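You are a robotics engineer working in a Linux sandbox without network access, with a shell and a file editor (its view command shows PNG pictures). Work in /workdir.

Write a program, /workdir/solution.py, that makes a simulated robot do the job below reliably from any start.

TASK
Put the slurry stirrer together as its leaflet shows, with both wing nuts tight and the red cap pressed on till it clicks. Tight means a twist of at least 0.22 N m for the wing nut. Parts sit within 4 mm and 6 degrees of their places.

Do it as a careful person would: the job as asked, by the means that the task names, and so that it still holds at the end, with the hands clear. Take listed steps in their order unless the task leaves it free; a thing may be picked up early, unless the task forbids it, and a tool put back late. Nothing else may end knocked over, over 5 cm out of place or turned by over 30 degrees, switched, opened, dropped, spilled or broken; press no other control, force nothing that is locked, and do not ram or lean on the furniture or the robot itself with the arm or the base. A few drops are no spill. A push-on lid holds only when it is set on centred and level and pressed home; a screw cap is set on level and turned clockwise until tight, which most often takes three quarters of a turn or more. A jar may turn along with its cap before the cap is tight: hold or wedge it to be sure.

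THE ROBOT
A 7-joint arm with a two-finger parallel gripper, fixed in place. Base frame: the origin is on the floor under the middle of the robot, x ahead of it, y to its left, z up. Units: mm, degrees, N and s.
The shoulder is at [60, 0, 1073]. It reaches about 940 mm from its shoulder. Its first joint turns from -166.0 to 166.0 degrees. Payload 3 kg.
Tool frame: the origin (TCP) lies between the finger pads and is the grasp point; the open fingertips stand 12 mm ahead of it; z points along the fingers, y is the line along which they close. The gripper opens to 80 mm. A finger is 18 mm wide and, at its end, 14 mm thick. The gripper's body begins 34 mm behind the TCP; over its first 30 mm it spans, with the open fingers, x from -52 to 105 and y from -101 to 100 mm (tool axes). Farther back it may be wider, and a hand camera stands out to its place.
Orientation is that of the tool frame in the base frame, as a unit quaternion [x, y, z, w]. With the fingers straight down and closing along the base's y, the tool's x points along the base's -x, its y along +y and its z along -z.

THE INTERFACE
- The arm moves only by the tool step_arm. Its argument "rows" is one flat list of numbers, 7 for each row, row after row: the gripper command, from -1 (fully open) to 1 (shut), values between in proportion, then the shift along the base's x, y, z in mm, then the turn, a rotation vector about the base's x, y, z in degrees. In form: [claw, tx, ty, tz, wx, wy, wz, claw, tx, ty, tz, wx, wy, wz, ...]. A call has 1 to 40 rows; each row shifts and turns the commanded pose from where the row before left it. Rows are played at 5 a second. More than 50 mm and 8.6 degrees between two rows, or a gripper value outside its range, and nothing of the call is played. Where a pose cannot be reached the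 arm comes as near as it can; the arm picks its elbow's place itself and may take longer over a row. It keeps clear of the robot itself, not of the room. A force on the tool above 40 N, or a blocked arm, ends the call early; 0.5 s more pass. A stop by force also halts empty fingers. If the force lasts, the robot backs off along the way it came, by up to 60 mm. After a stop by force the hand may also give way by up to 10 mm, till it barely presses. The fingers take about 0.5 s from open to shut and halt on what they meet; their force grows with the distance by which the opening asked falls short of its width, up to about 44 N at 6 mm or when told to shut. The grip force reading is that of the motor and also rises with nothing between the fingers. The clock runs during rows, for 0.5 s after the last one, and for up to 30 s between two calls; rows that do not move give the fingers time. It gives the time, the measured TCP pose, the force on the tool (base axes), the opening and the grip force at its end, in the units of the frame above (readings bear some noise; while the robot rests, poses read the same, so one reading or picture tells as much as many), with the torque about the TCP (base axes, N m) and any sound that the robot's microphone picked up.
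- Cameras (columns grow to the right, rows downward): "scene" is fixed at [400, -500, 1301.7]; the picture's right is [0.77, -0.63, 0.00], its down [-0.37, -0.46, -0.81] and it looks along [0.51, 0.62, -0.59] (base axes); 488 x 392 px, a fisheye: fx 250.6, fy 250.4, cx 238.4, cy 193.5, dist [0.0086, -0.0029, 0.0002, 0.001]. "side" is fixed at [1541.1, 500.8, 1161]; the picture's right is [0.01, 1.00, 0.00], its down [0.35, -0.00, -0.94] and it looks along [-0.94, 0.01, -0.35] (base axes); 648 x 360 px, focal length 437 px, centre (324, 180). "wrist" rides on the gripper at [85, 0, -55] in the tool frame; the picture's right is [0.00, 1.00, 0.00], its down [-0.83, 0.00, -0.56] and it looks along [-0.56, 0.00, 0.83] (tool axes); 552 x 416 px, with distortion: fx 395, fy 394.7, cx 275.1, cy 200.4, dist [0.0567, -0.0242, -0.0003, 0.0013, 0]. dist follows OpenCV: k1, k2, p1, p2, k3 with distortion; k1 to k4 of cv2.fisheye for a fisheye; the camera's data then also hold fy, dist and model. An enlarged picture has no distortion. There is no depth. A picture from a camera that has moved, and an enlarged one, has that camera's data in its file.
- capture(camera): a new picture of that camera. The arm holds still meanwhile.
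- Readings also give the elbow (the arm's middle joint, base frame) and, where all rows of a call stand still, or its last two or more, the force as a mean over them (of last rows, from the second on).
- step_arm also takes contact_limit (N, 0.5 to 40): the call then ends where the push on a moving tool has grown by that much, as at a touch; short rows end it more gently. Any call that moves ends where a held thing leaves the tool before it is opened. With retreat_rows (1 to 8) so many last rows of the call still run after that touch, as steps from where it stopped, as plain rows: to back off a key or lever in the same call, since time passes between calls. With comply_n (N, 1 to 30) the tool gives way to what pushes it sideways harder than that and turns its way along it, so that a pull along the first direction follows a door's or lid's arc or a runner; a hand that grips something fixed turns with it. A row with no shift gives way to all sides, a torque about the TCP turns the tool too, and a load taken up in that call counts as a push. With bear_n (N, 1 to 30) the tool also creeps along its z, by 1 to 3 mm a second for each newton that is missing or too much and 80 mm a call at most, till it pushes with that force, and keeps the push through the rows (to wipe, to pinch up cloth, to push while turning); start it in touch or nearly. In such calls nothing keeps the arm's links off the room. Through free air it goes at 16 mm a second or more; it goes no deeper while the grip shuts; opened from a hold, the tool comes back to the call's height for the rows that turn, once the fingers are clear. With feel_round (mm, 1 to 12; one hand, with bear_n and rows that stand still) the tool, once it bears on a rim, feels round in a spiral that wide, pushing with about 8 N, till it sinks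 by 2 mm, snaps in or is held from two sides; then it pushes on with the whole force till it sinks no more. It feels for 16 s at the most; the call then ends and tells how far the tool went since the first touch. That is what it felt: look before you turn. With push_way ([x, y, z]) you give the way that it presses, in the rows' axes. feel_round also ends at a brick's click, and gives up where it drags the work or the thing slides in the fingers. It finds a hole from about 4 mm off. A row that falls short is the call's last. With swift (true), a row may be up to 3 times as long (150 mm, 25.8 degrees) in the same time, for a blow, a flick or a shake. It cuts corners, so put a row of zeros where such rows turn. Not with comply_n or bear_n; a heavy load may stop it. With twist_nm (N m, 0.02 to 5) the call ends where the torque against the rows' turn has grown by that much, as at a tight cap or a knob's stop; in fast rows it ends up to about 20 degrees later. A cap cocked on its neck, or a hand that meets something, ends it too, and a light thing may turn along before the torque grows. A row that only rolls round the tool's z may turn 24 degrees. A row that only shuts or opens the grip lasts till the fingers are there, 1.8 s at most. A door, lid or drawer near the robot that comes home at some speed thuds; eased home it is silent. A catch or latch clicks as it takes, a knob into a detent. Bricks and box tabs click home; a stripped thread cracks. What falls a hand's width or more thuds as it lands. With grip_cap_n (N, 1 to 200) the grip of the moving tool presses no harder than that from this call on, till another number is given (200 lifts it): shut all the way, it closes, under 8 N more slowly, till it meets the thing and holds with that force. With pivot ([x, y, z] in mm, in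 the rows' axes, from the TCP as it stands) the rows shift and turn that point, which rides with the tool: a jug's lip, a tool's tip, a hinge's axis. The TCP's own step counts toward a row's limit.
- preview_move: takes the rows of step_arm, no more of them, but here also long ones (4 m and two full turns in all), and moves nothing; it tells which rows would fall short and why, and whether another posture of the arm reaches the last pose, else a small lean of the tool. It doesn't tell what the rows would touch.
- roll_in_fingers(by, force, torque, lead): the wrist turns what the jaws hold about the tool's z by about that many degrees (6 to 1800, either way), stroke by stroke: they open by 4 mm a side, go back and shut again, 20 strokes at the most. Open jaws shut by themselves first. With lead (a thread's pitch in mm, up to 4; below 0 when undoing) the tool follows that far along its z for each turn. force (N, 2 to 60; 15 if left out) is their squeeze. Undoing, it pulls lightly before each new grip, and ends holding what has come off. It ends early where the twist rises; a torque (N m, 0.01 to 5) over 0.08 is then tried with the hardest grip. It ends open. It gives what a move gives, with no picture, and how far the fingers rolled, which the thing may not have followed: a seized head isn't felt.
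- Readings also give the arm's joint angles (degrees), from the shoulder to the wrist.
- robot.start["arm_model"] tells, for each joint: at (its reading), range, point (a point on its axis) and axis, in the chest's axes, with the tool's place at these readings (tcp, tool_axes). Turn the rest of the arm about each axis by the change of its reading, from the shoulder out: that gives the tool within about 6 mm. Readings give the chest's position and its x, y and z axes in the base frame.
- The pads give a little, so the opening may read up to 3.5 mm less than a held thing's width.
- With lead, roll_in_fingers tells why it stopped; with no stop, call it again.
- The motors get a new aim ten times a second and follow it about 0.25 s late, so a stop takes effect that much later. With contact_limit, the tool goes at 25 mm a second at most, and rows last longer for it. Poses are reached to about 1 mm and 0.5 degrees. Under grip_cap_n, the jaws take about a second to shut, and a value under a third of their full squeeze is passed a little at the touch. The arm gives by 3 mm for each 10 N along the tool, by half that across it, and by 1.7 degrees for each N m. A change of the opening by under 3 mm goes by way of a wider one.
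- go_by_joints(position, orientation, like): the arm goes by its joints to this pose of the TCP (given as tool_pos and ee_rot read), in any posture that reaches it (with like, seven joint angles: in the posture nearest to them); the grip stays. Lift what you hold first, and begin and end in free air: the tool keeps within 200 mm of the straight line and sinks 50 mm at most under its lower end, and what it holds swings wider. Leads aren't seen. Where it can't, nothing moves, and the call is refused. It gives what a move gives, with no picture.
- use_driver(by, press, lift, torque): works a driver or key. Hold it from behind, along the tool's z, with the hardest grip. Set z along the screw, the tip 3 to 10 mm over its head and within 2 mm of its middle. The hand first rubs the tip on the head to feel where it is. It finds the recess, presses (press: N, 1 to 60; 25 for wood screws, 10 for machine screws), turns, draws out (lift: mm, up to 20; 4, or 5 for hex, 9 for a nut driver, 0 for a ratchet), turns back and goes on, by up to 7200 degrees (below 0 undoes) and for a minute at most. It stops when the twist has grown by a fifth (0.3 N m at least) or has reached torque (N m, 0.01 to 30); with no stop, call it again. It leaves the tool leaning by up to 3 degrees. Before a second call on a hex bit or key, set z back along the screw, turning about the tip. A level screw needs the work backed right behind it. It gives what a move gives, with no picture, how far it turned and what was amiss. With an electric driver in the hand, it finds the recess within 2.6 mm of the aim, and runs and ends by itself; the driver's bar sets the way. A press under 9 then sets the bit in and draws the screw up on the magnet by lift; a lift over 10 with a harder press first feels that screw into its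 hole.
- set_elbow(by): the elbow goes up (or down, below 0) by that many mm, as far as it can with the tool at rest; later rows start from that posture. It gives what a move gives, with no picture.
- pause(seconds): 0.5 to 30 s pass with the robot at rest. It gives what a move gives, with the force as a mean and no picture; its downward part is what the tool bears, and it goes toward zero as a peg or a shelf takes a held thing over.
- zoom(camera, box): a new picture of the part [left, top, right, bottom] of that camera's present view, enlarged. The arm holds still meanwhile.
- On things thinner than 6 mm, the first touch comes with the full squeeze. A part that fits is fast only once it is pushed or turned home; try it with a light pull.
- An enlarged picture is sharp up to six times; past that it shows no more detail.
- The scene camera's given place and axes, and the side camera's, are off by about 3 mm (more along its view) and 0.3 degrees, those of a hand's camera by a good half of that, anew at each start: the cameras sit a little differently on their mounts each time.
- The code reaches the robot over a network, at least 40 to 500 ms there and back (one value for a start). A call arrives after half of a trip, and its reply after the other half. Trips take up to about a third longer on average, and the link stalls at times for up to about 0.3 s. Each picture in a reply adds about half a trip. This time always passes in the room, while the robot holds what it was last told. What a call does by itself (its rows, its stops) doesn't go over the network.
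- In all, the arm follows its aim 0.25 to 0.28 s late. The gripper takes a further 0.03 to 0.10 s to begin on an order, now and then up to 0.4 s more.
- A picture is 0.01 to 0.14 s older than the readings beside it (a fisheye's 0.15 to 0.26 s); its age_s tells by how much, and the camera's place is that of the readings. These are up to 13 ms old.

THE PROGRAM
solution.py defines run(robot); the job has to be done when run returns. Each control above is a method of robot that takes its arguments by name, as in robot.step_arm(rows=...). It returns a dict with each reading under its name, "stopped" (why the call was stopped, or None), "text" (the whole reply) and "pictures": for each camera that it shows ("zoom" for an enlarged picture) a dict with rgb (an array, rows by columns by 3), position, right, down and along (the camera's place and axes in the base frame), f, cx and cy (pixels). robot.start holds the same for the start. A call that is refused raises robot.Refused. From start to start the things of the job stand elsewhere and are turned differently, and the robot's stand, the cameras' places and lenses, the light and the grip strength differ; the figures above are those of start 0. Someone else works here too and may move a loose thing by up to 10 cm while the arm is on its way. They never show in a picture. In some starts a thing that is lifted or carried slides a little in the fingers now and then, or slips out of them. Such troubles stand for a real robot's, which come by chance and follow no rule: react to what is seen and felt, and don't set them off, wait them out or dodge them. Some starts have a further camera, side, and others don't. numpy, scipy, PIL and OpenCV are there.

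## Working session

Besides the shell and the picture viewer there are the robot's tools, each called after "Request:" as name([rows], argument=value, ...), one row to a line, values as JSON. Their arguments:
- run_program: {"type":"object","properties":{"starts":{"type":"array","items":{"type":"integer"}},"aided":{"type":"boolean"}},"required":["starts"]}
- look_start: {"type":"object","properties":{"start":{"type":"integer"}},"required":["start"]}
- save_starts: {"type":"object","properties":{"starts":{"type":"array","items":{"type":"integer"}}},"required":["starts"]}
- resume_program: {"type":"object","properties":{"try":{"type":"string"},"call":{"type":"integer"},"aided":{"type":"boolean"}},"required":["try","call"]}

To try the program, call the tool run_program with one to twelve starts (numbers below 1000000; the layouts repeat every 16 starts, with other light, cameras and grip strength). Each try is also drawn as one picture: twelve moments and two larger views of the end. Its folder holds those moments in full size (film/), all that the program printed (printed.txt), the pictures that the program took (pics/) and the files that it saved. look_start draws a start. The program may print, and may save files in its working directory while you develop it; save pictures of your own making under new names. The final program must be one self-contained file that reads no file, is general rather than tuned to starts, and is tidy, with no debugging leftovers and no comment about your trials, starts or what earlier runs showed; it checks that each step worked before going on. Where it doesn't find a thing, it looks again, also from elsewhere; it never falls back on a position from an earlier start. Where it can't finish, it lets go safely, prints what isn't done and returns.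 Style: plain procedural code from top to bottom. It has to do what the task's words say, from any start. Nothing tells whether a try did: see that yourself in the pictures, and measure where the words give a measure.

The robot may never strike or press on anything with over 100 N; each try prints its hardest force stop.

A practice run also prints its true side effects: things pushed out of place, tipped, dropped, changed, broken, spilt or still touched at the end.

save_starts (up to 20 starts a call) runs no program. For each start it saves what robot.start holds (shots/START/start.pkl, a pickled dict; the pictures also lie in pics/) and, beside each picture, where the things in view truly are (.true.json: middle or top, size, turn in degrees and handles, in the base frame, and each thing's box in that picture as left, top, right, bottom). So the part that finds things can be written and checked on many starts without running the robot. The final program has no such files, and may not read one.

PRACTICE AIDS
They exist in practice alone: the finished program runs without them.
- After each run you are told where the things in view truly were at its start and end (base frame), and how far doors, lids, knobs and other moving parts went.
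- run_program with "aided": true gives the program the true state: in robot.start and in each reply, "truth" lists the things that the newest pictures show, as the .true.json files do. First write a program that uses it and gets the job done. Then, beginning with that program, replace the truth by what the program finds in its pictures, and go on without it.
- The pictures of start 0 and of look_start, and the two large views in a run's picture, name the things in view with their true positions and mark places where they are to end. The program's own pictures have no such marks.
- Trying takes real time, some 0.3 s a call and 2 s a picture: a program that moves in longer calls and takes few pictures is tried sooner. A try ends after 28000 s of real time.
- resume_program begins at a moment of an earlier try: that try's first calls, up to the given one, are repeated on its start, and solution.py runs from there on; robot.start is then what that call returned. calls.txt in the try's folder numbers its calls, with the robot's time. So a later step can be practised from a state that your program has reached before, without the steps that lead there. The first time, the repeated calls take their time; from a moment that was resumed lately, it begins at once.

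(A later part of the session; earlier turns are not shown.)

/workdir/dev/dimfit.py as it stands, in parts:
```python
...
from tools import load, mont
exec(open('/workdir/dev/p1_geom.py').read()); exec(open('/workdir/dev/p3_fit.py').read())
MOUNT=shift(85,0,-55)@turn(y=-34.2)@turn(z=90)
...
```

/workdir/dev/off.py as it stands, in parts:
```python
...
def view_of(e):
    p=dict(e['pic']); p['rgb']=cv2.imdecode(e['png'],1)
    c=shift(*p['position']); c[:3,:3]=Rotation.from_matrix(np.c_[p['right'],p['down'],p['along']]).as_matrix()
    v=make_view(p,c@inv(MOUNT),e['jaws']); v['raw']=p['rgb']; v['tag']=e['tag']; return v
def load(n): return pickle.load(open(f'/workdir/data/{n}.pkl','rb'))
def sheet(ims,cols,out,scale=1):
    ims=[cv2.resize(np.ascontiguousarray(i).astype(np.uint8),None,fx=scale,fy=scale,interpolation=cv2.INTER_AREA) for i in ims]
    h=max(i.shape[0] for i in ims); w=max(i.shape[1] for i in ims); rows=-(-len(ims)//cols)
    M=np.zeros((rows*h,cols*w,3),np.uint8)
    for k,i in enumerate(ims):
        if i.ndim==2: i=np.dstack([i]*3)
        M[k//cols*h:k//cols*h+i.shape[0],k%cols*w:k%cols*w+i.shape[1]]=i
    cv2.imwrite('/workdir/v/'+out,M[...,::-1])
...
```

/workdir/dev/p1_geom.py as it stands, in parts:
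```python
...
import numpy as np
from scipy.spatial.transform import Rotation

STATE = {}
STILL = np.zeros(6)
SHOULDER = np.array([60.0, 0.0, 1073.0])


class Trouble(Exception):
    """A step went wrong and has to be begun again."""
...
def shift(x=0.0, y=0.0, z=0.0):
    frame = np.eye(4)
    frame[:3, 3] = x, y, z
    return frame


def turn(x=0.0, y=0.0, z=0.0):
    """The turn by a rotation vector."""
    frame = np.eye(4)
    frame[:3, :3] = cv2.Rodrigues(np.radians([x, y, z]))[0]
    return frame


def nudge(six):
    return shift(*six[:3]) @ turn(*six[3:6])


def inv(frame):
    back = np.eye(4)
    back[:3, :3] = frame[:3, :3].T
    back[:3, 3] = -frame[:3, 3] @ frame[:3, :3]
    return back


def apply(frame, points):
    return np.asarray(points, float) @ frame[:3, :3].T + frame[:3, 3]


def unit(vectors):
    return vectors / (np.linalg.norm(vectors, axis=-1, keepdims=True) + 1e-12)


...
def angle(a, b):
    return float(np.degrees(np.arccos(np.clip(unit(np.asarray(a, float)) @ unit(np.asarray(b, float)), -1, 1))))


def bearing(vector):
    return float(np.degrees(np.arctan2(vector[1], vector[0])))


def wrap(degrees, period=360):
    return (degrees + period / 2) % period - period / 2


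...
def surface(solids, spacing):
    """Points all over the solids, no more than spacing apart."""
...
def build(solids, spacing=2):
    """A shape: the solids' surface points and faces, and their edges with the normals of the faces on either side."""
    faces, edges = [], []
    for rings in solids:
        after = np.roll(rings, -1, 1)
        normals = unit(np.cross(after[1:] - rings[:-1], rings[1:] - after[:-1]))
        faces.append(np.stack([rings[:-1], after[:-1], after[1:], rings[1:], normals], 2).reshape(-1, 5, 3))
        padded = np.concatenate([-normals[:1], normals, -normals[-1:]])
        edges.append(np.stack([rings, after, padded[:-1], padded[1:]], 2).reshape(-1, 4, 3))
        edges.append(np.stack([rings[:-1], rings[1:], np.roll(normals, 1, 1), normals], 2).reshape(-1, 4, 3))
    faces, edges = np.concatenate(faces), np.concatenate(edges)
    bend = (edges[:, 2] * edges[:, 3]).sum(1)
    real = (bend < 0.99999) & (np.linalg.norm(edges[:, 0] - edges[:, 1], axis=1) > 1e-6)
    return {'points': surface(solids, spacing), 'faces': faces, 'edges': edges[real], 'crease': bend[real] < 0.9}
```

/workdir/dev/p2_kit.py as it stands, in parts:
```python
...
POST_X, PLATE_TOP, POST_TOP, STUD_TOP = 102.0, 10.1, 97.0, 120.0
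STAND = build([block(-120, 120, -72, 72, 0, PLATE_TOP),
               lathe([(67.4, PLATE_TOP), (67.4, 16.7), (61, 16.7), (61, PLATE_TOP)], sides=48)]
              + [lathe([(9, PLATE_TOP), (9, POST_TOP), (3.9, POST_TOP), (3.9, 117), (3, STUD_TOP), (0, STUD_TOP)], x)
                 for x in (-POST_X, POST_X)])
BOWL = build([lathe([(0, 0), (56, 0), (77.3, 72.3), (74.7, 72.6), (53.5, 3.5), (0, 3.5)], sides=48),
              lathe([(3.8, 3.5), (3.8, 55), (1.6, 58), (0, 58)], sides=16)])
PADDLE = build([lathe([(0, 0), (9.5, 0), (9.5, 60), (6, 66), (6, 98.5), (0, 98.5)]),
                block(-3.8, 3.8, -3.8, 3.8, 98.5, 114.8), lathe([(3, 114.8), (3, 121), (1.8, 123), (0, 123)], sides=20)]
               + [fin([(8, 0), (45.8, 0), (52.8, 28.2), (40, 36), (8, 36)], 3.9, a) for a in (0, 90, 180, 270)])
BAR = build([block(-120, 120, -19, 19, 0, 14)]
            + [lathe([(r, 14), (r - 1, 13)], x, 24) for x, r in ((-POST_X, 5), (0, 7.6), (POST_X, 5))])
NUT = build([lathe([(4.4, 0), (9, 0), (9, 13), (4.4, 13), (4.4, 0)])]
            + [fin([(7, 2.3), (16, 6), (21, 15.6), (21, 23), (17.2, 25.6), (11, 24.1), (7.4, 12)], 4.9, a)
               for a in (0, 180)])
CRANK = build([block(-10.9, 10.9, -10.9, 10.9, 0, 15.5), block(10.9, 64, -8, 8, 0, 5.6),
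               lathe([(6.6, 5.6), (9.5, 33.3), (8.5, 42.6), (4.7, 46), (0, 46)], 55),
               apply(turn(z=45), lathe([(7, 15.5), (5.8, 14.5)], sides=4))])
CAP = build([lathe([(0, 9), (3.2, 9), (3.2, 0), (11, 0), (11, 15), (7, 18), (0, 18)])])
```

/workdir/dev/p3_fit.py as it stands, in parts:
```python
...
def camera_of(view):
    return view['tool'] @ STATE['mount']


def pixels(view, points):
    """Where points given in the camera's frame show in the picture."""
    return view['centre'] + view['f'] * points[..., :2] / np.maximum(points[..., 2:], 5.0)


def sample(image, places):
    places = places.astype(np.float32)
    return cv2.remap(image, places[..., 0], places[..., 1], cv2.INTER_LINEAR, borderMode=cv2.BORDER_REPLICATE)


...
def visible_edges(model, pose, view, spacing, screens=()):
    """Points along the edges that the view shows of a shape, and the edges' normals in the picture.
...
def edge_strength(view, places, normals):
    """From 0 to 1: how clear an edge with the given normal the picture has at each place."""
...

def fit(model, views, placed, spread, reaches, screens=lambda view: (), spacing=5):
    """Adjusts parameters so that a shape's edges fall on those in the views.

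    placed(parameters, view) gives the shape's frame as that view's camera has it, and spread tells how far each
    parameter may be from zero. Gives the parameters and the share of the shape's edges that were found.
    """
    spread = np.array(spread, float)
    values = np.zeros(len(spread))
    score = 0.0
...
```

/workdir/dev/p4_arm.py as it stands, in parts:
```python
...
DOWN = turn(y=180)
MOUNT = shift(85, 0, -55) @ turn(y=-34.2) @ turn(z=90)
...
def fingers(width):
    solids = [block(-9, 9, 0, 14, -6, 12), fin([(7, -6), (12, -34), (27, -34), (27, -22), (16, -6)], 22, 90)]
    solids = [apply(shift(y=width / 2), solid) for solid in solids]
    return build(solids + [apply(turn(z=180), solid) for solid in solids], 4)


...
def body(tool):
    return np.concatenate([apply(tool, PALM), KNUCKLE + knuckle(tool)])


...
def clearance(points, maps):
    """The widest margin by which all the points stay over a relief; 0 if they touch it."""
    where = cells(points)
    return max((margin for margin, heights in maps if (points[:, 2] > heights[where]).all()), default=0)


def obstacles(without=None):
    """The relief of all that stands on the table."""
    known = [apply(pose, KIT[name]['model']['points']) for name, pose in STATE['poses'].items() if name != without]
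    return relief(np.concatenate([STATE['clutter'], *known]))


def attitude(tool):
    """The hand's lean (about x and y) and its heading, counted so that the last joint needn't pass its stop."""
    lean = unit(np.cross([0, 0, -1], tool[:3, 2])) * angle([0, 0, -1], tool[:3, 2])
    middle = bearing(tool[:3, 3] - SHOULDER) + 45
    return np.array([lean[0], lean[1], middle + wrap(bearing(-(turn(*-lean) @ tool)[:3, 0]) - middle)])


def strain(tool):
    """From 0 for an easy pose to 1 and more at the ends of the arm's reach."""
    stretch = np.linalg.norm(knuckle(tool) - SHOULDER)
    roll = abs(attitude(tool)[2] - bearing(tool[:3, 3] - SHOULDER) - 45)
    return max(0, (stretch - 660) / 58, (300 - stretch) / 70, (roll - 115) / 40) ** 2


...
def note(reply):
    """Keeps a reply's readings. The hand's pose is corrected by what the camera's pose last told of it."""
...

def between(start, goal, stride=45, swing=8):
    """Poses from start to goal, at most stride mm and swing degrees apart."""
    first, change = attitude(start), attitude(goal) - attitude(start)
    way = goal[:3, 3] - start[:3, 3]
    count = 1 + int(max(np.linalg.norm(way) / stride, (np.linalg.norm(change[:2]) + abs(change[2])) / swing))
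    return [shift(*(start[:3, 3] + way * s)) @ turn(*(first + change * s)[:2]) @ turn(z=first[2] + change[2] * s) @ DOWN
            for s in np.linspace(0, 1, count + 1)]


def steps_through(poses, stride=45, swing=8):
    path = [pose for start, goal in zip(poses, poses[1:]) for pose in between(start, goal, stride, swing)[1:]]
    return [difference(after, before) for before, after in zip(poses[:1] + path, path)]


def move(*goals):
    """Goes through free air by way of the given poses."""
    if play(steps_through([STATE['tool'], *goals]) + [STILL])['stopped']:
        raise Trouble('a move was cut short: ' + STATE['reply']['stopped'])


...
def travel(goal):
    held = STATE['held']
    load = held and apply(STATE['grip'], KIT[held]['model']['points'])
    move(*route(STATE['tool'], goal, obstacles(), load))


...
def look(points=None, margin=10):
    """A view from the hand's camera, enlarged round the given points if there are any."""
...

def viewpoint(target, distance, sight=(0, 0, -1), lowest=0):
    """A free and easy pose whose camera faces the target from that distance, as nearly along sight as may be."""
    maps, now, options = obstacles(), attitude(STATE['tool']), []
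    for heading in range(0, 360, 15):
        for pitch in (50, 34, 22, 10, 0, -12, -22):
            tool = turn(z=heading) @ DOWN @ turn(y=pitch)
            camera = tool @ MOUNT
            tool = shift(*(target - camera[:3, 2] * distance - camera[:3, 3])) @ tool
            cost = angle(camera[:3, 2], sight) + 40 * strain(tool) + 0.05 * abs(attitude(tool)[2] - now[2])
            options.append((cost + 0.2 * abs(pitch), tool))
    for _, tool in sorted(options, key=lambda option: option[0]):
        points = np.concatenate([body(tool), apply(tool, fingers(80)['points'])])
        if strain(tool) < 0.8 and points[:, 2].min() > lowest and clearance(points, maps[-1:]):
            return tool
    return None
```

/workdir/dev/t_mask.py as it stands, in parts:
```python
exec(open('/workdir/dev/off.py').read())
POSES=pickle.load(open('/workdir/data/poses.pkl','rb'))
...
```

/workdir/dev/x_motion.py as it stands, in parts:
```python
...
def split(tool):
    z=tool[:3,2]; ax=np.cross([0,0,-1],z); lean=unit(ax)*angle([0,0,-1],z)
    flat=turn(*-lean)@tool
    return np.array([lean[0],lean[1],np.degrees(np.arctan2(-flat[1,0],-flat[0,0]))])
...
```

View /workdir/v/mask.png

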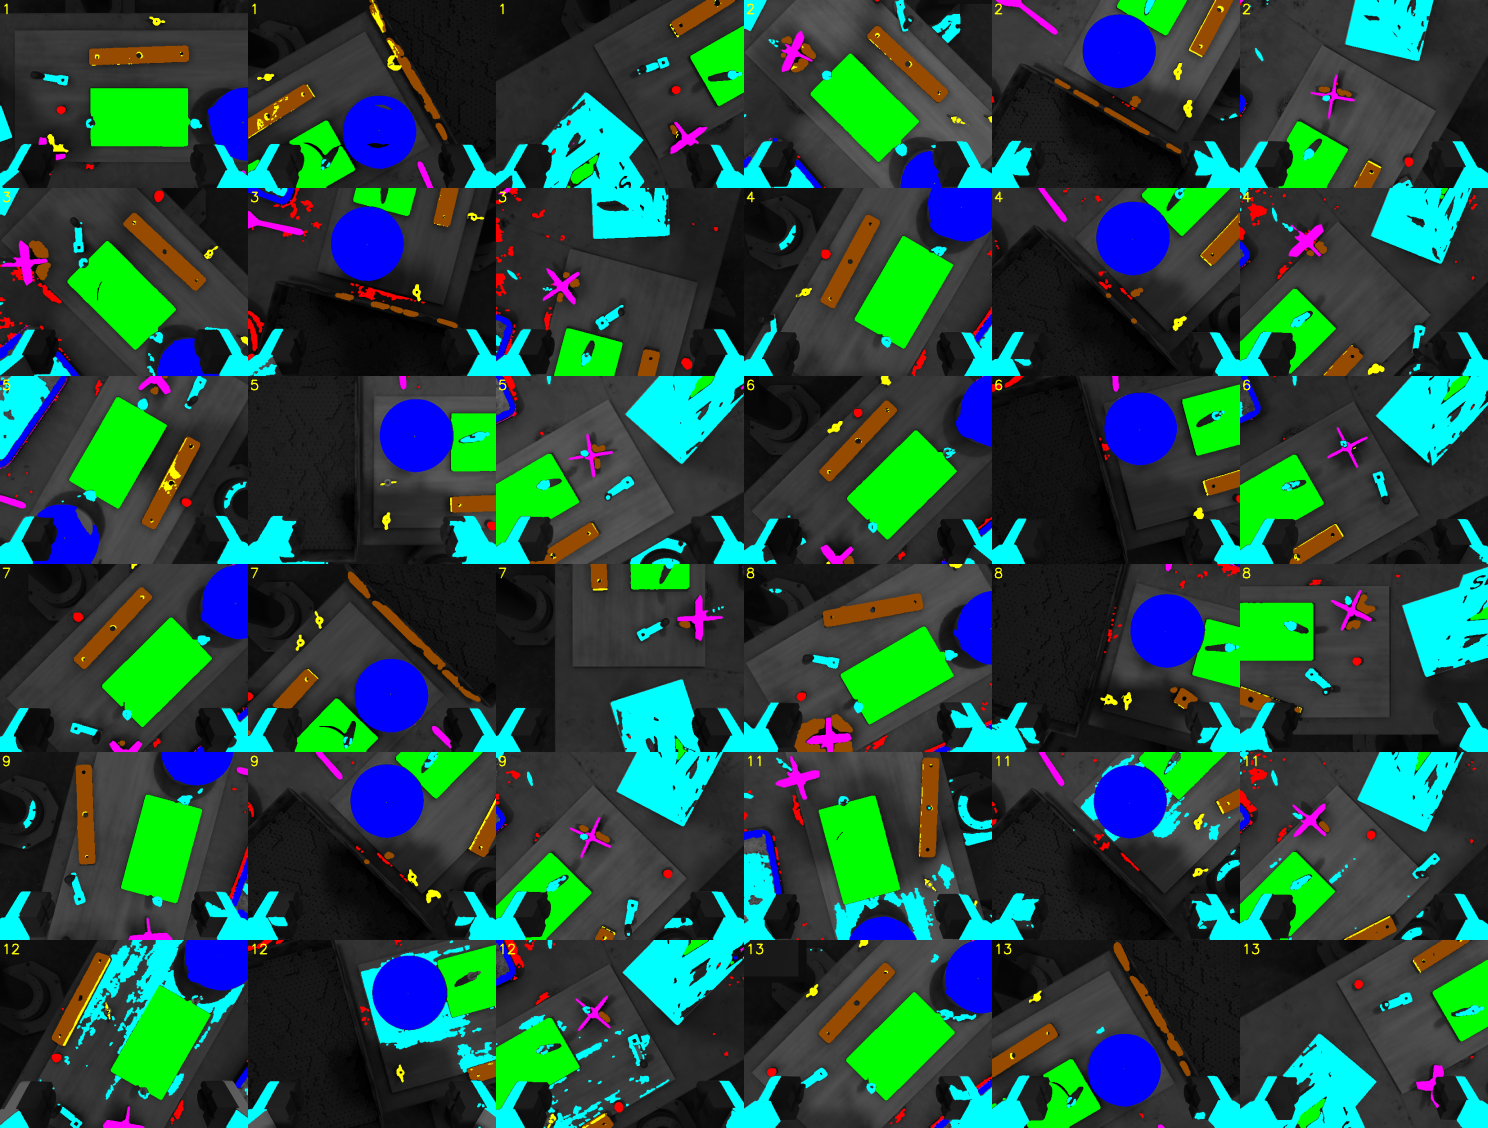

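```bash
cd /workdir && python3 - <<'E'
s=open('dev/p1_geom.py').read()
s=s.replace("return {'points': surface(solids, spacing), 'faces': faces, 'edges': edges[real], 'crease': bend[real] < 0.9}","return {'solids': solids, 'points': surface(solids, spacing), 'faces': faces, 'edges': edges[real],\n            'crease': bend[real] < 0.9}")
s=s.replace("STILL = np.zeros(6)\n","STILL = np.zeros(6)\nUP = np.array([0.0, 0.0, 1.0])\n")
s=s.replace("""def bearing(""","""def swing(a, b):
    \"\"\"The shortest turn that takes direction a to direction b.\"\"\"
    return turn(*unit(np.cross(a, b) + [1e-9, 0, 0]) * angle(a, b))


def bearing(""")
open('dev/p1_geom.py','w').write(s)
s=open('dev/p2_kit.py').read()
s+='''
# colour: hue and its leeway, least and most saturation, and the width of the thinnest patch that counts (mm)
# rests: which of the part's directions may point up when it lies about, and after how many degrees it looks the same
KIT = {
    'stand': dict(model=STAND, colour=(150, 30, 0.3, 1, 8), rests=[(UP, 180)]),
    'bowl': dict(model=BOWL, colour=(241, 18, 0.45, 1, 9), rests=[(UP, 1)]),
    'paddle': dict(model=PADDLE, colour=(328, 22, 0.4, 1, 2), rests=[(UP, 90), ((1, 1, -0.52), 360)]),
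    'bar': dict(model=BAR, colour=(23, 11, 0.3, 0.68, 9),
                rests=[(UP, 180), ((0, 0.35, 1), 360), ((0, 1, 0), 360)]),
    'crank': dict(model=CRANK, colour=(0, 180, 0, 0.22, 5), rests=[(UP, 360), ((0, 1, 0), 360), ((0, -1, 0), 360)]),
    'cap': dict(model=CAP, colour=(0, 8, 0.42, 1, 5), rests=[(UP, 1), (-UP, 1), ((0, 1, 0), 360)]),
    'first nut': dict(model=NUT, colour=(44, 22, 0.5, 1, 2),
                      rests=[(UP, 180), ((0.3, 1, 0), 360), ((-0.3, 1, 0), 360)]),
}
KIT['second nut'] = KIT['first nut']
'''
open('dev/p2_kit.py','w').write(s)
s=open('dev/p3_fit.py').read()
s=s.replace("def fit(model, views, placed, spread, reaches, screens=lambda view: (), spacing=5):","def fit(model, views, placed, spread, reaches, screens=lambda view: (), spacing=5):")
s+='''

def screens_of(view, but=()):
    """The shapes that may hide things in a view, with their frames as its camera has them."""
    poses = dict(STATE['poses'])
    if STATE['held']:
        poses[STATE['held']] = view['tool'] @ STATE['grip']
    shapes = [(KIT[name]['model'], pose) for name, pose in poses.items() if name not in but]
    shapes.append((fingers(round(view['jaws'])), view['tool']))
    return [(shape, inv(camera_of(view)) @ pose) for shape, pose in shapes]


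def refine(model, pose, views, spread, but, axes=np.eye(4), reaches=(20, 14, 10, 7, 5, 4, 3, 2)):
    """Fits a shape near a pose, shifting and turning it along the given axes; gives the pose and the fit's score."""
    middle = axes.copy()
    middle[:3, 3] = apply(pose, model['points'].mean(0))
    local = inv(middle) @ pose
    values, score = fit(model, views, lambda six, view: inv(camera_of(view)) @ middle @ nudge(six) @ local,
                        spread, reaches, lambda view: screens_of(view, but))
    return middle @ nudge(values) @ local, score
'''
open('dev/p3_fit.py','w').write(s)
s=open('dev/p4_arm.py').read()
i=s.index("def viewpoint(")
s=s[:i]+'''def go_and_face(target, distance, sight=-UP, lowest=0, other=None):
    """Takes the camera to where it faces the target from that distance, as nearly along sight as reach and room allow.

    The hand stays over lowest, and the line of sight differs clearly from other. Tells whether there is such a pose.
    """
    maps, now, options = obstacles(), attitude(STATE['tool']), []
    for heading in range(0, 360, 15):
        for pitch in (50, 34, 22, 10, 0, -12, -22):
            tool = turn(z=heading) @ DOWN @ turn(y=pitch)
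            camera = tool @ MOUNT
            tool = shift(*(target - camera[:3, 2] * distance - camera[:3, 3])) @ tool
            cost = angle(camera[:3, 2], sight) + 40 * strain(tool) + 0.05 * abs(attitude(tool)[2] - now[2])
            if strain(tool) < 0.8 and (other is None or angle(camera[:3, 2], other) > 20):
                blocked = not clearance(target - np.arange(40, distance, 4)[:, None] * camera[:3, 2], maps[1:2])
                options.append((cost + 0.2 * abs(pitch) + 25 * blocked, tool))
    for _, tool in sorted(options, key=lambda option: option[0]):
        points = np.concatenate([body(tool), apply(tool, fingers(80)['points'])])
        if points[:, 2].min() > lowest and clearance(points, maps[-1:]):
            travel(tool)
            return True
    return False
'''
s=s.replace("def between(start, goal, stride=45, swing=8):","def between(start, goal, stride=45, sweep=8):").replace("stride mm and swing degrees","stride mm and sweep degrees").replace("abs(change[2])) / swing","abs(change[2])) / sweep").replace("def steps_through(poses, stride=45, swing=8)","def steps_through(poses, stride=45, sweep=8)").replace("between(start, goal, stride, swing)","between(start, goal, stride, sweep)")
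open('dev/p4_arm.py','w').write(s)
E
cat > dev/p5_find.py <<'E'


# ---------------------------------------------------------------- finding things

TABLE_GUESS, HEADROOM = 750, 290
PLYWOOD = np.array([1.16, 1.06, 0.78])


def covered(view, shapes):
    """Where the shapes show in a view."""
    mask = np.zeros(view['rgb'].shape[:2], np.uint8)
    for shape, frame in shapes:
        for face in pixels(view, apply(frame, shape['faces'][:, :4])):
            cv2.fillConvexPoly(mask, face.astype(np.int32), 1)
    return cv2.dilate(mask, np.ones((7, 7))) > 0


def coloured(name, view):
    """Where a view has a part's colour."""
    middle, leeway, least, most, _ = KIT[name]['colour']
    hue, saturation, value = cv2.split(cv2.cvtColor(np.float32(view['rgb'] * STATE['gains'] / 255), cv2.COLOR_RGB2HSV))
    bright = value > (0.1 if least else 0.25)
    return (abs(wrap(hue - middle)) <= leeway) & (saturation >= least) & (saturation <= most) & bright


def on_level(view, places, height):
    """The points at a height that show at the given places of a view."""
    camera = camera_of(view)
    rays = np.insert((places - view['centre']) / view['f'], 2, 1, axis=-1) @ camera[:3, :3].T
    return camera[:3, 3] + rays * (height - camera[2, 3]) / np.minimum(rays[..., 2:], -0.05)


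def radius_of(model):
    return np.linalg.norm(np.ptp(model['points'], axis=0)) / 2


def likely_spots(name, views):
    """The spots of the table where the views show a patch of a part's colour and size, the likeliest first."""
    found = []
    for view in views:
        scale = view['f'] / (camera_of(view)[2, 3] - STATE['floor'])
        thinnest = np.ones((max(round(KIT[name]['colour'][4] * scale), 1),) * 2)
        mask = np.float32(coloured(name, view) & ~covered(view, screens_of(view)))
        mask = cv2.morphologyEx(mask, cv2.MORPH_OPEN, thinnest)
        size = radius_of(KIT[name]['model']) * scale
        merit = cv2.GaussianBlur(mask, (0, 0), 0.4 * size) - 1.5 * cv2.GaussianBlur(mask, (0, 0), size)
        for row, column in np.argwhere((merit > 0.015) & (merit == cv2.dilate(merit, np.ones((int(size),) * 2)))):
            found.append((merit[row, column], on_level(view, np.array([column, row]), STATE['floor'] + 10)))
    spots = []
    for _, spot in sorted(found, key=lambda item: -item[0]):
        if all(np.linalg.norm(spot - other) > 0.8 * radius_of(KIT[name]['model']) for other in spots):
            spots.append(spot)
    return spots


def laid(model, up):
    """The pose in which a shape rests on the level z = 0, its middle over the origin, with up pointing upward."""
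    points = apply(swing(up, UP), model['points'])
    return shift(*-(points.min(0) + points.max(0))[:2] / 2, -points[:, 2].min()) @ swing(up, UP)


def slide_to_edges(model, starts, view):
    """Slides each pose over the picture to where its edges fit best; gives the poses, the best first."""
    camera, grid = camera_of(view), np.dstack(np.meshgrid(*(np.arange(count) for count in view['size'])))
    maps = [edge_strength(view, grid, turn(z=heading)[None, :2, 0]) for heading in np.arange(0, 180, 22.5)]
    maps = [cv2.blur(cv2.dilate(strength, np.ones((7, 7))), (7, 7))[::4, ::4] for strength in maps]
    windows = np.lib.stride_tricks.sliding_window_view(np.pad(maps, ((0, 0), (35, 35), (35, 35))), (71, 71), (1, 2))
    found = []
    for pose in starts:
        points, normals = visible_edges(model, inv(camera) @ pose, view, 10)
        if len(points) > 10:
            columns, rows = (pixels(view, apply(inv(camera) @ pose, points)) / 4 + 0.5).astype(int).T
            bins = np.round(np.degrees(np.arctan2(normals[:, 1], normals[:, 0])) / 22.5).astype(int) % 8
            scores = windows[bins, rows, columns].mean(0)
            slide = 4 * (np.array(np.unravel_index(scores.argmax(), scores.shape))[::-1] - 35)
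            middle = apply(pose, points.mean(0))
            goal = on_level(view, pixels(view, apply(inv(camera), middle)) + slide, middle[2])
            found.append((scores.max(), shift(*(goal - middle)) @ pose))
    return [pose for _, pose in sorted(found, key=lambda item: -item[0])]


def colour_share(name, pose, view):
    shown = covered(view, [(KIT[name]['model'], inv(camera_of(view)) @ pose)])
    return coloured(name, view)[shown].mean() if shown.any() else 0.0


def examine(name, model, spot):
    """Looks at a spot from two sides; gives the pose of the part that lies there, or None."""
    lowest, depth = STATE['floor'] + HEADROOM, 40 if name == 'stand' else 5
    if not go_and_face(spot, 410, lowest=lowest):
        return None
    views = [look([spot], radius_of(model) + 25)]
    tries = []
    for up, period in KIT[name]['rests']:
        starts = [shift(*spot[:2], STATE['floor'] - 3) @ turn(z=heading) @ laid(model, up)
                  for heading in range(0, period, 6)]
        tries += [refine(model, pose, views, (8, 8, depth, 10, 10, 10), [name])
                  for pose in slide_to_edges(model, starts, views[0])[:3]]
    tries = [(pose, score) for pose, score in tries if score > 0.25 and colour_share(name, pose, views[0]) > 0.15]
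    tries = [pose for pose, _ in sorted(tries, key=lambda item: -item[1])[:4]]
    eye = camera_of(views[0])
    if not tries or not go_and_face(apply(tries[0], model['points']).mean(0), 420, lowest=lowest, other=eye[:3, 2]):
        return None
    views.append(look(apply(tries[0], model['points']), 15))
    tries = [refine(model, shift(*unit(eye[:3, 3] - spot) * rise) @ pose, views, (8, 8, depth + 5, 10, 10, 10), [name])
             for pose in tries for rise in (-10, -5, 0, 5, 10)]
    pose, score = max(tries, key=lambda item: item[1] + 0.02 * item[0][2, 2])
    print(name, 'score', score, 'colour', colour_share(name, pose, views[0]))  # DEV
    return pose if score > 0.33 else None


def find(name, views):
    """Looks for a part where the views show its colour; tells whether it was found."""
    solids = KIT[name]['model']['solids']
    if name == 'stand':
        solids = solids + [apply(seat, solid) for part, seat in STATE['seats'].items()
                           for solid in KIT[part]['model']['solids']]
    model = build(solids)
    for spot in likely_spots(name, views)[:5]:
        pose = examine(name, model, spot)
        print('find', name, spot, pose is not None)  # DEV
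        if pose is not None:
            STATE['poses'][name] = pose
            return True
    return False


def edge_points(views):
    """Points on whatever shows an edge or a pattern in three views taken a hand's width apart."""
    first, size = camera_of(views[0]), tuple(views[0]['size'])
    lens = np.c_[np.diag([views[0]['f']] * 2 + [1])[:, :2], [*views[0]['centre'], 1]]
    patterns = [np.dstack(view['slopes']) for view in views]
    for view, pattern in zip(views, patterns):
        pattern[covered(view, screens_of(view)[-1:])] = 0
    bulk = cv2.blur(np.abs(patterns[0]).sum(2), (7, 7))
    nearness, costs = np.linspace(1 / 900, 1 / 180, 130), []
    for near in nearness:
        cost = 0
        for view, pattern in zip(views[1:], patterns[1:]):
            offset = inv(camera_of(view)) @ first
            mapping = lens @ (offset[:3, :3] + np.outer(offset[:3, 3], UP * near)) @ np.linalg.inv(lens)
            moved = cv2.warpPerspective(pattern, mapping, size, flags=cv2.INTER_LINEAR | cv2.WARP_INVERSE_MAP)
            cost = cost + cv2.blur(np.abs(moved - patterns[0]).sum(2), (7, 7)) / (2 * bulk + 1e-6)
        costs.append(cost)
    costs = np.array(costs)
    best = np.clip(costs.argmin(0), 1, len(nearness) - 2)
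    before, here, after = (np.take_along_axis(costs, best[None] + k, 0)[0] for k in (-1, 0, 1))
    rival = np.where(abs(np.arange(len(nearness))[:, None, None] - best) > 4, costs, 9).min(0)
    fine = best + np.clip(0.5 * (before - after) / np.maximum(before + after - 2 * here, 1e-6), -0.5, 0.5)
    rows, columns = np.nonzero((here < 0.55) & (here < 0.7 * rival) & (bulk > 0.04))
    depth = 1 / np.interp(fine[rows, columns], np.arange(len(nearness)), nearness)
    return apply(first, np.c_[columns, rows, np.ones(len(rows))] @ np.linalg.inv(lens).T * depth[:, None])


def overview(target, sight=-UP):
    """Gives a wide view round a target, and adds what stands up there to the clutter."""
    if not go_and_face(target, 520, sight, STATE['floor'] + HEADROOM):
        return []
    station, views = STATE['tool'], [look()]
    for way in camera_of(views[0])[:3, :2].T:
        move(shift(*way * 55 * np.sign(way @ (SHOULDER - station[:3, 3]))) @ station)
        views.append(look())
    points = edge_points(views)
    points = points[points[:, 2] > STATE['floor'] + 18]
    crowded = cKDTree(points).query(points, 30)[0][:, -1] < 10
    STATE['clutter'] = np.concatenate([STATE['clutter'], points[crowded]])
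    return views[:1]


def find_stand():
    """Finds the stand in the present view, or else by looking round the robot; the parts on it go with it."""
    before = STATE['poses'].get('stand')
    for name in ['stand', *STATE['seats']]:
        STATE['poses'].pop(name, None)
    start = bearing(STATE['tool'][:3, 3] - SHOULDER)
    if not find('stand', [look()]):
        for change in (0, -35, 35, -70, 70, -105, 105):
            target = apply(turn(z=np.clip(start + change, -140, 140)), [650, 0, STATE['floor']])
            if go_and_face(target, 560, lowest=STATE['floor'] + HEADROOM) and find('stand', [look()]):
                break
        else:
            raise Trouble('the stand is nowhere to be seen')
    found = STATE['poses']['stand']
    away = found[:3, 3] - SHOULDER if before is None else before[:3, 1]
    put_stand(shift(*found[:3, 3]) @ turn(z=bearing(found[:3, 0] * np.sign(found[:3, 1] @ away))))


def put_stand(pose):
    STATE['floor'] = pose[2, 3]
    STATE['poses'].update({name: pose @ seat for name, seat in STATE['seats'].items()}, stand=pose)


def calibrate():
    """Measures how the camera sits on the hand, and its colour cast, from views of the stand from all sides."""
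    stand, views = STATE['poses']['stand'], []
    for heading, slant, distance in ((-80, 30, 300), (0, 52, 260), (80, 30, 300), (170, 20, 280), (30, 0, 230)):
        sight = apply(turn(z=bearing(stand[:3, 3] - SHOULDER) + heading) @ turn(y=-slant), -UP)
        if go_and_face(apply(stand, 50 * UP), distance, sight):
            views += [look(apply(stand, STAND['points']))]
            views += [look(apply(stand, [[x, 0, 90], [x, 0, STUD_TOP]]), 15) for x in (-POST_X, POST_X)]
    values, score = fit(STAND, views, lambda v, view: inv(view['tool'] @ MOUNT @ nudge(v[6:])) @ stand @ nudge(v),
                        (5, 5, 5, 0.01, 0.01, 3, 3, 3, 3, 0.3, 0.3, 0.3), (25, 18, 12, 8, 5, 4, 3, 2, 2), screens_of_hand)
    print('calibrated', values, score)  # DEV
    if score < 0.3:
        raise Trouble('the stand was not where it had been seen')
    STATE['mount'] = MOUNT @ nudge(values[6:])
    put_stand(stand @ nudge(values))


def screens_of_hand(view):
    return screens_of(view, ['stand'])


def balance(view):
    """Takes the colour cast from the plywood round the stand."""
    rim = apply(STATE['poses']['stand'], [[x, y, 0] for x in range(-120, 121, 8) for y in (-100, -90, 85)])
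    colour = np.median(sample(view['rgb'], pixels(view, apply(inv(camera_of(view)), rim))[None])[0], axis=0)
    STATE['gains'] = np.clip(PLYWOOD * colour.mean() / (colour + 1), 0.8, 1.25)


def survey(names):
    """Maps what stands round the stand and finds the named parts, looking from elsewhere for any that are missed."""
    stand = STATE['poses']['stand']
    STATE['clutter'] = np.zeros((0, 3))
    for name in names:
        STATE['poses'].pop(name, None)
    for slant, places in (((0, 0, -1), ((0, -60), (-310, -60), (310, -60))),
                          ((0, 0.5, -1), ((250, 60), (0, -220), (-250, 60))),
                          ((0, -0.3, -1), ((-330, -180), (0, 180), (380, -180)))):
        views = [view for x, y in places for view in overview(apply(stand, [x, y, 0]), stand[:3, :3] @ slant)]
        if views and STATE['gains'] is NEUTRAL:
            balance(views[0])
        names = [name for name in names if not find(name, views)]
        if not names:
            break
    for name, pose in STATE['poses'].items():
        gaps = cKDTree(apply(pose, KIT[name]['model']['points'])).query(STATE['clutter'], distance_upper_bound=20)[0]
        STATE['clutter'] = STATE['clutter'][gaps > 16]
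E
sed -i 's/^from scipy.spatial.transform import Rotation/from scipy.spatial import cKDTree\nfrom scipy.spatial.transform import Rotation/; s/^STILL = np.zeros(6)/STILL, NEUTRAL = np.zeros(6), np.ones(3)/' dev/p1_geom.py
cat > dev/x_log.py <<'E'

# ---- development logging
import pickle, sys, time as _time, builtins
np.set_printoptions(suppress=True,precision=2,linewidth=200)
LOG=[]; SEEN={}
def print(*a):
    with open('out.txt','a') as f: f.write('%5.0f '%STATE.get('reply',{}).get('time_s',0)+' '.join(('%.2f'%x if isinstance(x,(float,np.floating)) else str(x)) for x in a)+'\n')
class Logged:
    def __init__(s,robot): s.robot=robot; s.start=robot.start
    def __getattr__(s,n): return getattr(s.robot,n)
    def zoom(s,**k):
        r=s.robot.zoom(**k); p=r['pictures']['zoom']
        for t in r.get('truth') or []: SEEN[(t['name'],round(t['centre'][0]/15),round(t['centre'][1]/15))]=t
        f=sys._getframe(1); names=[]
        while f and len(names)<6: names.append(f.f_code.co_name); f=f.f_back
        LOG.append(dict(tag=tuple(n for n in names[1:] if not n.startswith('<')),png=cv2.imencode('.jpg',p['rgb'],[cv2.IMWRITE_JPEG_QUALITY,97,cv2.IMWRITE_JPEG_SAMPLING_FACTOR,cv2.IMWRITE_JPEG_SAMPLING_FACTOR_444])[1],pic={a:b for a,b in p.items() if a!='rgb'},jaws=STATE['reply']['grip_width'],t=STATE['reply']['time_s'],truth=r.get('truth'),
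            state={k:(dict(STATE[k]) if isinstance(STATE.get(k),dict) else STATE.get(k)) for k in ('poses','seats','held','grip','mount','floor','gains')}))
        return r
def dump():
    pickle.dump(dict(log=LOG,seen=list(SEEN.values()),state={k:v for k,v in STATE.items() if k not in('robot','reply')}),open('data.pkl','wb'))
E
cat > dev/c2.py <<'E'
def run(robot):
    STATE.update(robot=Logged(robot),mount=MOUNT,bias=np.zeros(6),claw=-1.0,held=None,poses={},seats={},clutter=np.zeros((0,3)),floor=TABLE_GUESS,gains=NEUTRAL)
    note(robot.start)
    try:
        find_stand()
        calibrate()
        survey([n for n in KIT if n!='stand'])
        print('gains',STATE['gains'])
        for n,P in STATE['poses'].items():
            pts=KIT[n]['model']['points']; mid=apply(P,(pts.min(0)+pts.max(0))/2)
            t=min(SEEN.values(),key=lambda t:np.linalg.norm(mid-t['centre']))
            print('RESULT',n,'|',t['name'],mid-t['centre'],'tilt %.0f/%d'%(angle(P[:3,2],UP),t['tilt']))
    finally: dump()
E
cat > dev/mk.sh <<'E'
#!/bin/sh
# builds solution.py for development: dev/mk.sh [extra files]
cd /workdir; cat dev/p1_geom.py dev/p2_kit.py dev/p3_fit.py dev/p4_arm.py dev/p5_find.py $(ls dev/p6_*.py dev/p7_*.py 2>/dev/null) dev/x_log.py "$@" > solution.py; python3 -c "exec(open('solution.py').read())"
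E
chmod +x dev/mk.sh; dev/mk.sh dev/c2.py
```

```text
(no output)
```

Request:
run_program(starts=[0,10,12], aided=true)

```text
start 0: the program ran to its end; ended at 224 s after 123 calls; force stops 0; side effects: none; picture: runs/014_start0/film.png
truly, at the start (base frame, mm): small stirrer bowl middle [330.0, 778.0, 795.0], turned -45.0 degrees; stirrer paddle middle [681.0, 504.0, 820.0], turned -40.0 degrees; bridge bar middle [377.0, 511.0, 766.0], turned -43.0 degrees; crank middle [593.0, 237.0, 773.0], turned -174.0 degrees; wing nut middle [156.0, 720.0, 772.0], turned 108.0 degrees; wing nut middle [110.0, 654.0, 763.0], turned 165.0 degrees; shaft cap middle [370.0, 379.0, 759.0], turned -88.0 degrees
truly, at the end (base frame, mm): small stirrer bowl middle [330.0, 778.0, 795.0], turned -45.0 degrees; stirrer paddle middle [681.0, 504.0, 820.0], turned -40.0 degrees; bridge bar middle [377.0, 511.0, 766.0], turned -43.0 degrees; crank middle [593.0, 237.0, 773.0], turned -174.0 degrees; wing nut middle [156.0, 720.0, 772.0], turned 108.0 degrees; wing nut middle [110.0, 654.0, 763.0], turned 165.0 degrees; shaft cap middle [370.0, 379.0, 759.0], turned -88.0 degrees

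start 10: the program ran to its end; ended at 187 s after 105 calls; force stops 0; side effects: none; picture: runs/014_start10/film.png
truly, at the start (base frame, mm): small stirrer bowl middle [365.0, 742.0, 795.0], turned -45.0 degrees; stirrer paddle middle [693.0, 468.0, 820.0], turned -137.0 degrees; bridge bar middle [412.0, 476.0, 766.0], turned -43.0 degrees; crank middle [434.0, 320.0, 773.0], turned -29.0 degrees; wing nut middle [319.0, 616.0, 772.0], turned 42.0 degrees; wing nut middle [217.0, 534.0, 759.0], turned -25.0 degrees; shaft cap middle [363.0, 390.0, 759.0], turned 1.0 degrees
truly, at the end (base frame, mm): small stirrer bowl middle [365.0, 742.0, 795.0], turned -45.0 degrees; stirrer paddle middle [693.0, 468.0, 820.0], turned -137.0 degrees; bridge bar middle [412.0, 476.0, 766.0], turned -43.0 degrees; crank middle [434.0, 320.0, 773.0], turned -29.0 degrees; wing nut middle [319.0, 616.0, 772.0], turned 42.0 degrees; wing nut middle [217.0, 534.0, 759.0], turned -25.0 degrees; shaft cap middle [363.0, 390.0, 759.0], turned 1.0 degrees; plywood work board middle [483.0, 547.0, 754.0], turned -45.0 degrees

start 12: the program ran to its end; ended at 134 s after 75 calls; force stops 0; side effects: none; picture: runs/014_start12/film.png
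truly, at the start (base frame, mm): small stirrer bowl middle [259.0, 778.0, 795.0], turned -45.0 degrees; stirrer paddle middle [582.0, 483.0, 820.0], turned -25.0 degrees; bridge bar middle [260.0, 460.0, 765.0], turned -43.0 degrees; crank middle [523.0, 356.0, 782.0], turned -143.0 degrees; wing nut middle [98.0, 695.0, 772.0], turned 38.0 degrees; wing nut middle [306.0, 515.0, 772.0], turned -2.0 degrees; shaft cap middle [381.0, 367.0, 768.0], turned 58.0 degrees; plywood work board middle [377.0, 582.0, 754.0], turned -45.0 degrees; stirrer stand middle [412.0, 617.0, 819.0], turned -45.0 degrees
truly, at the end (base frame, mm): small stirrer bowl middle [259.0, 778.0, 795.0], turned -45.0 degrees; stirrer paddle middle [582.0, 483.0, 820.0], turned -25.0 degrees; bridge bar middle [260.0, 460.0, 765.0], turned -43.0 degrees; crank middle [523.0, 356.0, 782.0], turned -143.0 degrees; wing nut middle [98.0, 695.0, 772.0], turned 38.0 degrees; wing nut middle [306.0, 515.0, 772.0], turned -2.0 degrees; shaft cap middle [381.0, 367.0, 768.0], turned 58.0 degrees; plywood work board middle [377.0, 582.0, 754.0], turned -45.0 degrees; stirrer stand middle [412.0, 617.0, 819.0], turned -45.0 degrees
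```

```bash
cd /workdir; for n in 0 10 12; do echo == $n; cut -c1-150 runs/014_start$n/out.txt; done
```

```text
== 0
   12 stand score 0.55 colour 0.91
   12 find stand [588.7  624.45 760.  ] True
   35 calibrated [ 1.8  -0.56  3.84  0.02  0.02 -0.15  0.8   0.39 -5.31  0.09 -0.2   0.09] 0.49
   74 bowl score 0.54 colour 0.89
   74 find bowl [343.13 775.79 769.08] True
   83 paddle score 0.64 colour 0.54
   83 find paddle [684.42 500.31 769.08] True
   91 find bar [149.89 819.55 769.08] False
   98 bar score 0.68 colour 0.85
   98 find bar [385.06 505.3  769.08] True
   98 find crank [562.59 882.36 769.08] False
  104 find crank [-107.54  730.82  769.08] False
  106 find crank [-66.48 720.85 769.08] False
  106 find crank [824.54 743.45 769.08] False
  111 find crank [174.25 450.66 769.08] False
  117 cap score 0.48 colour 0.87
  117 find cap [370.1  379.39 769.08] True
  126 first nut score 0.67 colour 0.49
  126 find first nut [154.85 718.33 769.08] True
  131 find second nut [144.19 770.03 769.08] False
  137 second nut score 0.57 colour 0.56
  137 find second nut [111.26 654.66 769.08] True
  165 find crank [1166.4   776.92  769.08] False
  165 find crank [705.11 777.49 769.08] False
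  178 crank score 0.31 colour 0.67
  178 find crank [748.89 309.07 769.08] False
  178 find crank [585.85 896.29 769.08] False
  178 find crank [798.15 978.14 769.08] False
  213 find crank [752.49 408.8  769.08] False
  213 find crank [785.15 971.22 769.08] False
  220 find crank [-216.92  859.98  769.08] False
  220 find crank [697.16 790.16 769.08] False
  224 find crank [-178.51  674.47  769.08] False
  224 gains [0.99 1.   0.99]
  224 RESULT stand | stirrer stand [-0.42  0.48  0.08] tilt 0/0
  224 RESULT bowl | small stirrer bowl [-0.49  0.66 -0.22] tilt 0/0
  224 RESULT paddle | stirrer paddle [0.04 0.54 0.42] tilt 0/0
  224 RESULT bar | bridge bar [-0.27  0.67 -1.35] tilt 1/0
  224 RESULT cap | shaft cap [ 0.1   0.23 -0.32] tilt 1/0
  224 RESULT first nut | wing nut [-0.24  0.4  -0.16] tilt 0/0
  224 RESULT second nut | wing nut [ 0.24  1.02 -1.07] tilt 1/0
== 10
   11 stand score 0.57 colour 0.89
   11 find stand [606.36 559.46 760.  ] True
   32 calibrated [ 0.38 -0.85  1.51  0.01  0.01  0.01 -0.54  0.71 -2.39  0.1   0.17  0.03] 0.52
   68 bowl score 0.49 colour 0.92
   68 find bowl [377.37 740.32 769.1 ] True
   78 paddle score 0.60 colour 0.51
   78 find paddle [697.97 465.38 769.1 ] True
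   84 find bar [181.95 777.09 769.1 ] False
   92 bar score 0.63 colour 0.85
   92 find bar [420.99 440.42 769.1 ] True
  104 crank score 0.22 colour 0.21
  104 find crank [-28.02 696.43 769.1 ] False
  104 find crank [596.68 847.72 769.1 ] False
  117 crank score 0.24 colour 0.38
  117 find crank [786.3  311.18 769.1 ] False
  120 find crank [485.59 207.38 769.1 ] False
  120 find crank [896.39 670.46 769.1 ] False
  127 cap score 0.50 colour 0.88
  127 find cap [364.79 390.84 769.1 ] True
  133 first nut score 0.57 colour 0.77
  133 find first nut [223.67 534.19 769.1 ] True
  141 second nut score 0.62 colour 0.42
  141 find second nut [318.68 614.58 769.1 ] True
  179 crank score 0.21 colour 0.93
  179 find crank [792.1  285.84 769.1 ] False
  179 find crank [651.57 836.06 769.1 ] False
  179 find crank [718.28 756.54 769.1 ] False
  187 crank score 0.56 colour 0.57
  187 find crank [424.84 323.96 769.1 ] True
  187 gains [0.98 1.   1.  ]
  187 RESULT stand | stirrer stand [1.06 0.4  0.1 ] tilt 0/0
  187 RESULT bowl | small stirrer bowl [0.65 1.37 0.16] tilt 0/0
  187 RESULT paddle | stirrer paddle [0.66 0.56 0.15] tilt 0/0
  187 RESULT bar | bridge bar [ 1.04 -0.35 -1.78] tilt 2/0
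  187 RESULT cap | shaft cap [ 0.5   1.62 -1.05] tilt 1/0
  187 RESULT first nut | wing nut [ 0.81  0.69 -0.87] tilt 91/90
  187 RESULT second nut | wing nut [ 0.67  0.99 -0.41] tilt 0/0
  187 RESULT crank | crank [0.32 0.26 0.14] tilt 1/0
== 12
    8 stand score 0.55 colour 0.91
    8 find stand [440.43 593.6  760.  ] True
   31 calibrated [ 0.45  0.68 -2.38 -0.   -0.02  0.04 -1.75  1.11  3.4   0.1   0.23  0.1 ] 0.55
   73 bowl score 0.58 colour 0.89
   73 find bowl [273.56 774.91 769.24] True
   81 paddle score 0.68 colour 0.57
   81 find paddle [585.49 478.97 769.24] True
   88 bar score 0.81 colour 0.84
   88 find bar [292.81 407.65 769.24] True
  101 crank score 0.22 colour 0.35
  101 find crank [697.33 408.08 769.24] False
  101 find crank [744.42 753.92 769.24] False
  110 crank score 0.52 colour 0.67
  110 find crank [532.61 360.3  769.24] True
  117 cap score 0.67 colour 0.84
  117 find cap [380.44 363.99 769.24] True
  126 first nut score 0.68 colour 0.39
  126 find first nut [101.13 693.56 769.24] True
  133 second nut score 0.65 colour 0.77
  133 find second nut [305.85 512.53 769.24] True
  133 gains [1.05 0.98 0.92]
  133 RESULT stand | stirrer stand [ 0.98 -0.15  0.24] tilt 0/0
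  133 RESULT bowl | small stirrer bowl [ 0.63 -0.66 -0.45] tilt 0/0
  133 RESULT paddle | stirrer paddle [ 1.02 -0.56  0.23] tilt 0/0
  133 RESULT bar | bridge bar [ 0.71 -0.74 -1.03] tilt 20/21
  133 RESULT crank | crank [ 1.15 -0.56  0.02] tilt 0/0
  133 RESULT cap | shaft cap [ 1.11 -0.95 -0.03] tilt 1/0
  133 RESULT first nut | wing nut [ 1.35 -0.64 -0.56] tilt 0/0
  133 RESULT second nut | wing nut [ 1.39  0.03 -0.86] tilt 0/0
```

```bash
cd /workdir && cat >> dev/off.py <<'E'
def restore(e):
    STATE.update({k:(dict(v) if isinstance(v,dict) else v) for k,v in e['state'].items()})
def run_data(r): return pickle.load(open(f'/workdir/runs/{r}/data.pkl','rb'))
E
python3 - <<'E'
exec(open('/workdir/dev/off.py').read())
ims=[]
for r in ('014_start0','014_start10'):
    d=run_data(r); W=[e for e in d['log'] if e['tag'][1]=='overview'][:9:3]
    restore([e for e in d['log'] if e['tag'][1]=='examine'][-1]); 
    for e in W:
        v=view_of(e); im=v['raw'].copy(); m=coloured('crank',v)&~covered(v,screens_of(v)); im[m]=im[m]//2+[0,100,100]
        for k,s in enumerate(likely_spots('crank',[v])[:6]):
            u=pixels(v,apply(inv(camera_of(v)),s)).astype(int); cv2.putText(im,str(k),tuple(u),0,0.7,(255,0,255),2)
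        ims.append(im)
sheet(ims,3,'seeds.png',0.8)
E
```

```text
Traceback (most recent call last):
  File "<stdin>", line 5, in <module>
IndexError: list index out of range
```

View /workdir/v/seeds.png

```text
The path /workdir/v/seeds.png does not exist. Please provide a valid path.
```

```bash
cd /workdir && python3 - <<'E'
exec(open('/workdir/dev/off.py').read())
ims=[]
for r in ('014_start0','014_start10'):
    d=run_data(r); W=[e for e in d['log'] if e['tag'][0]=='overview'][:9:3]
    restore([e for e in d['log'] if e['tag'][0]=='examine'][8]); STATE['poses'].pop('crank',None)
    for e in W:
        v=view_of(e); im=v['raw'].copy(); m=coloured('crank',v)&~covered(v,screens_of(v)); im[m]=im[m]//2+[0,100,100]
        for k,s in enumerate(likely_spots('crank',[v])[:6]):
            u=pixels(v,apply(inv(camera_of(v)),s)).astype(int); cv2.putText(im,str(k),tuple(u),0,0.7,(255,0,255),2)
        ims.append(im)
sheet(ims,3,'seeds.png',0.8)
E
```

```text
(no output)
```

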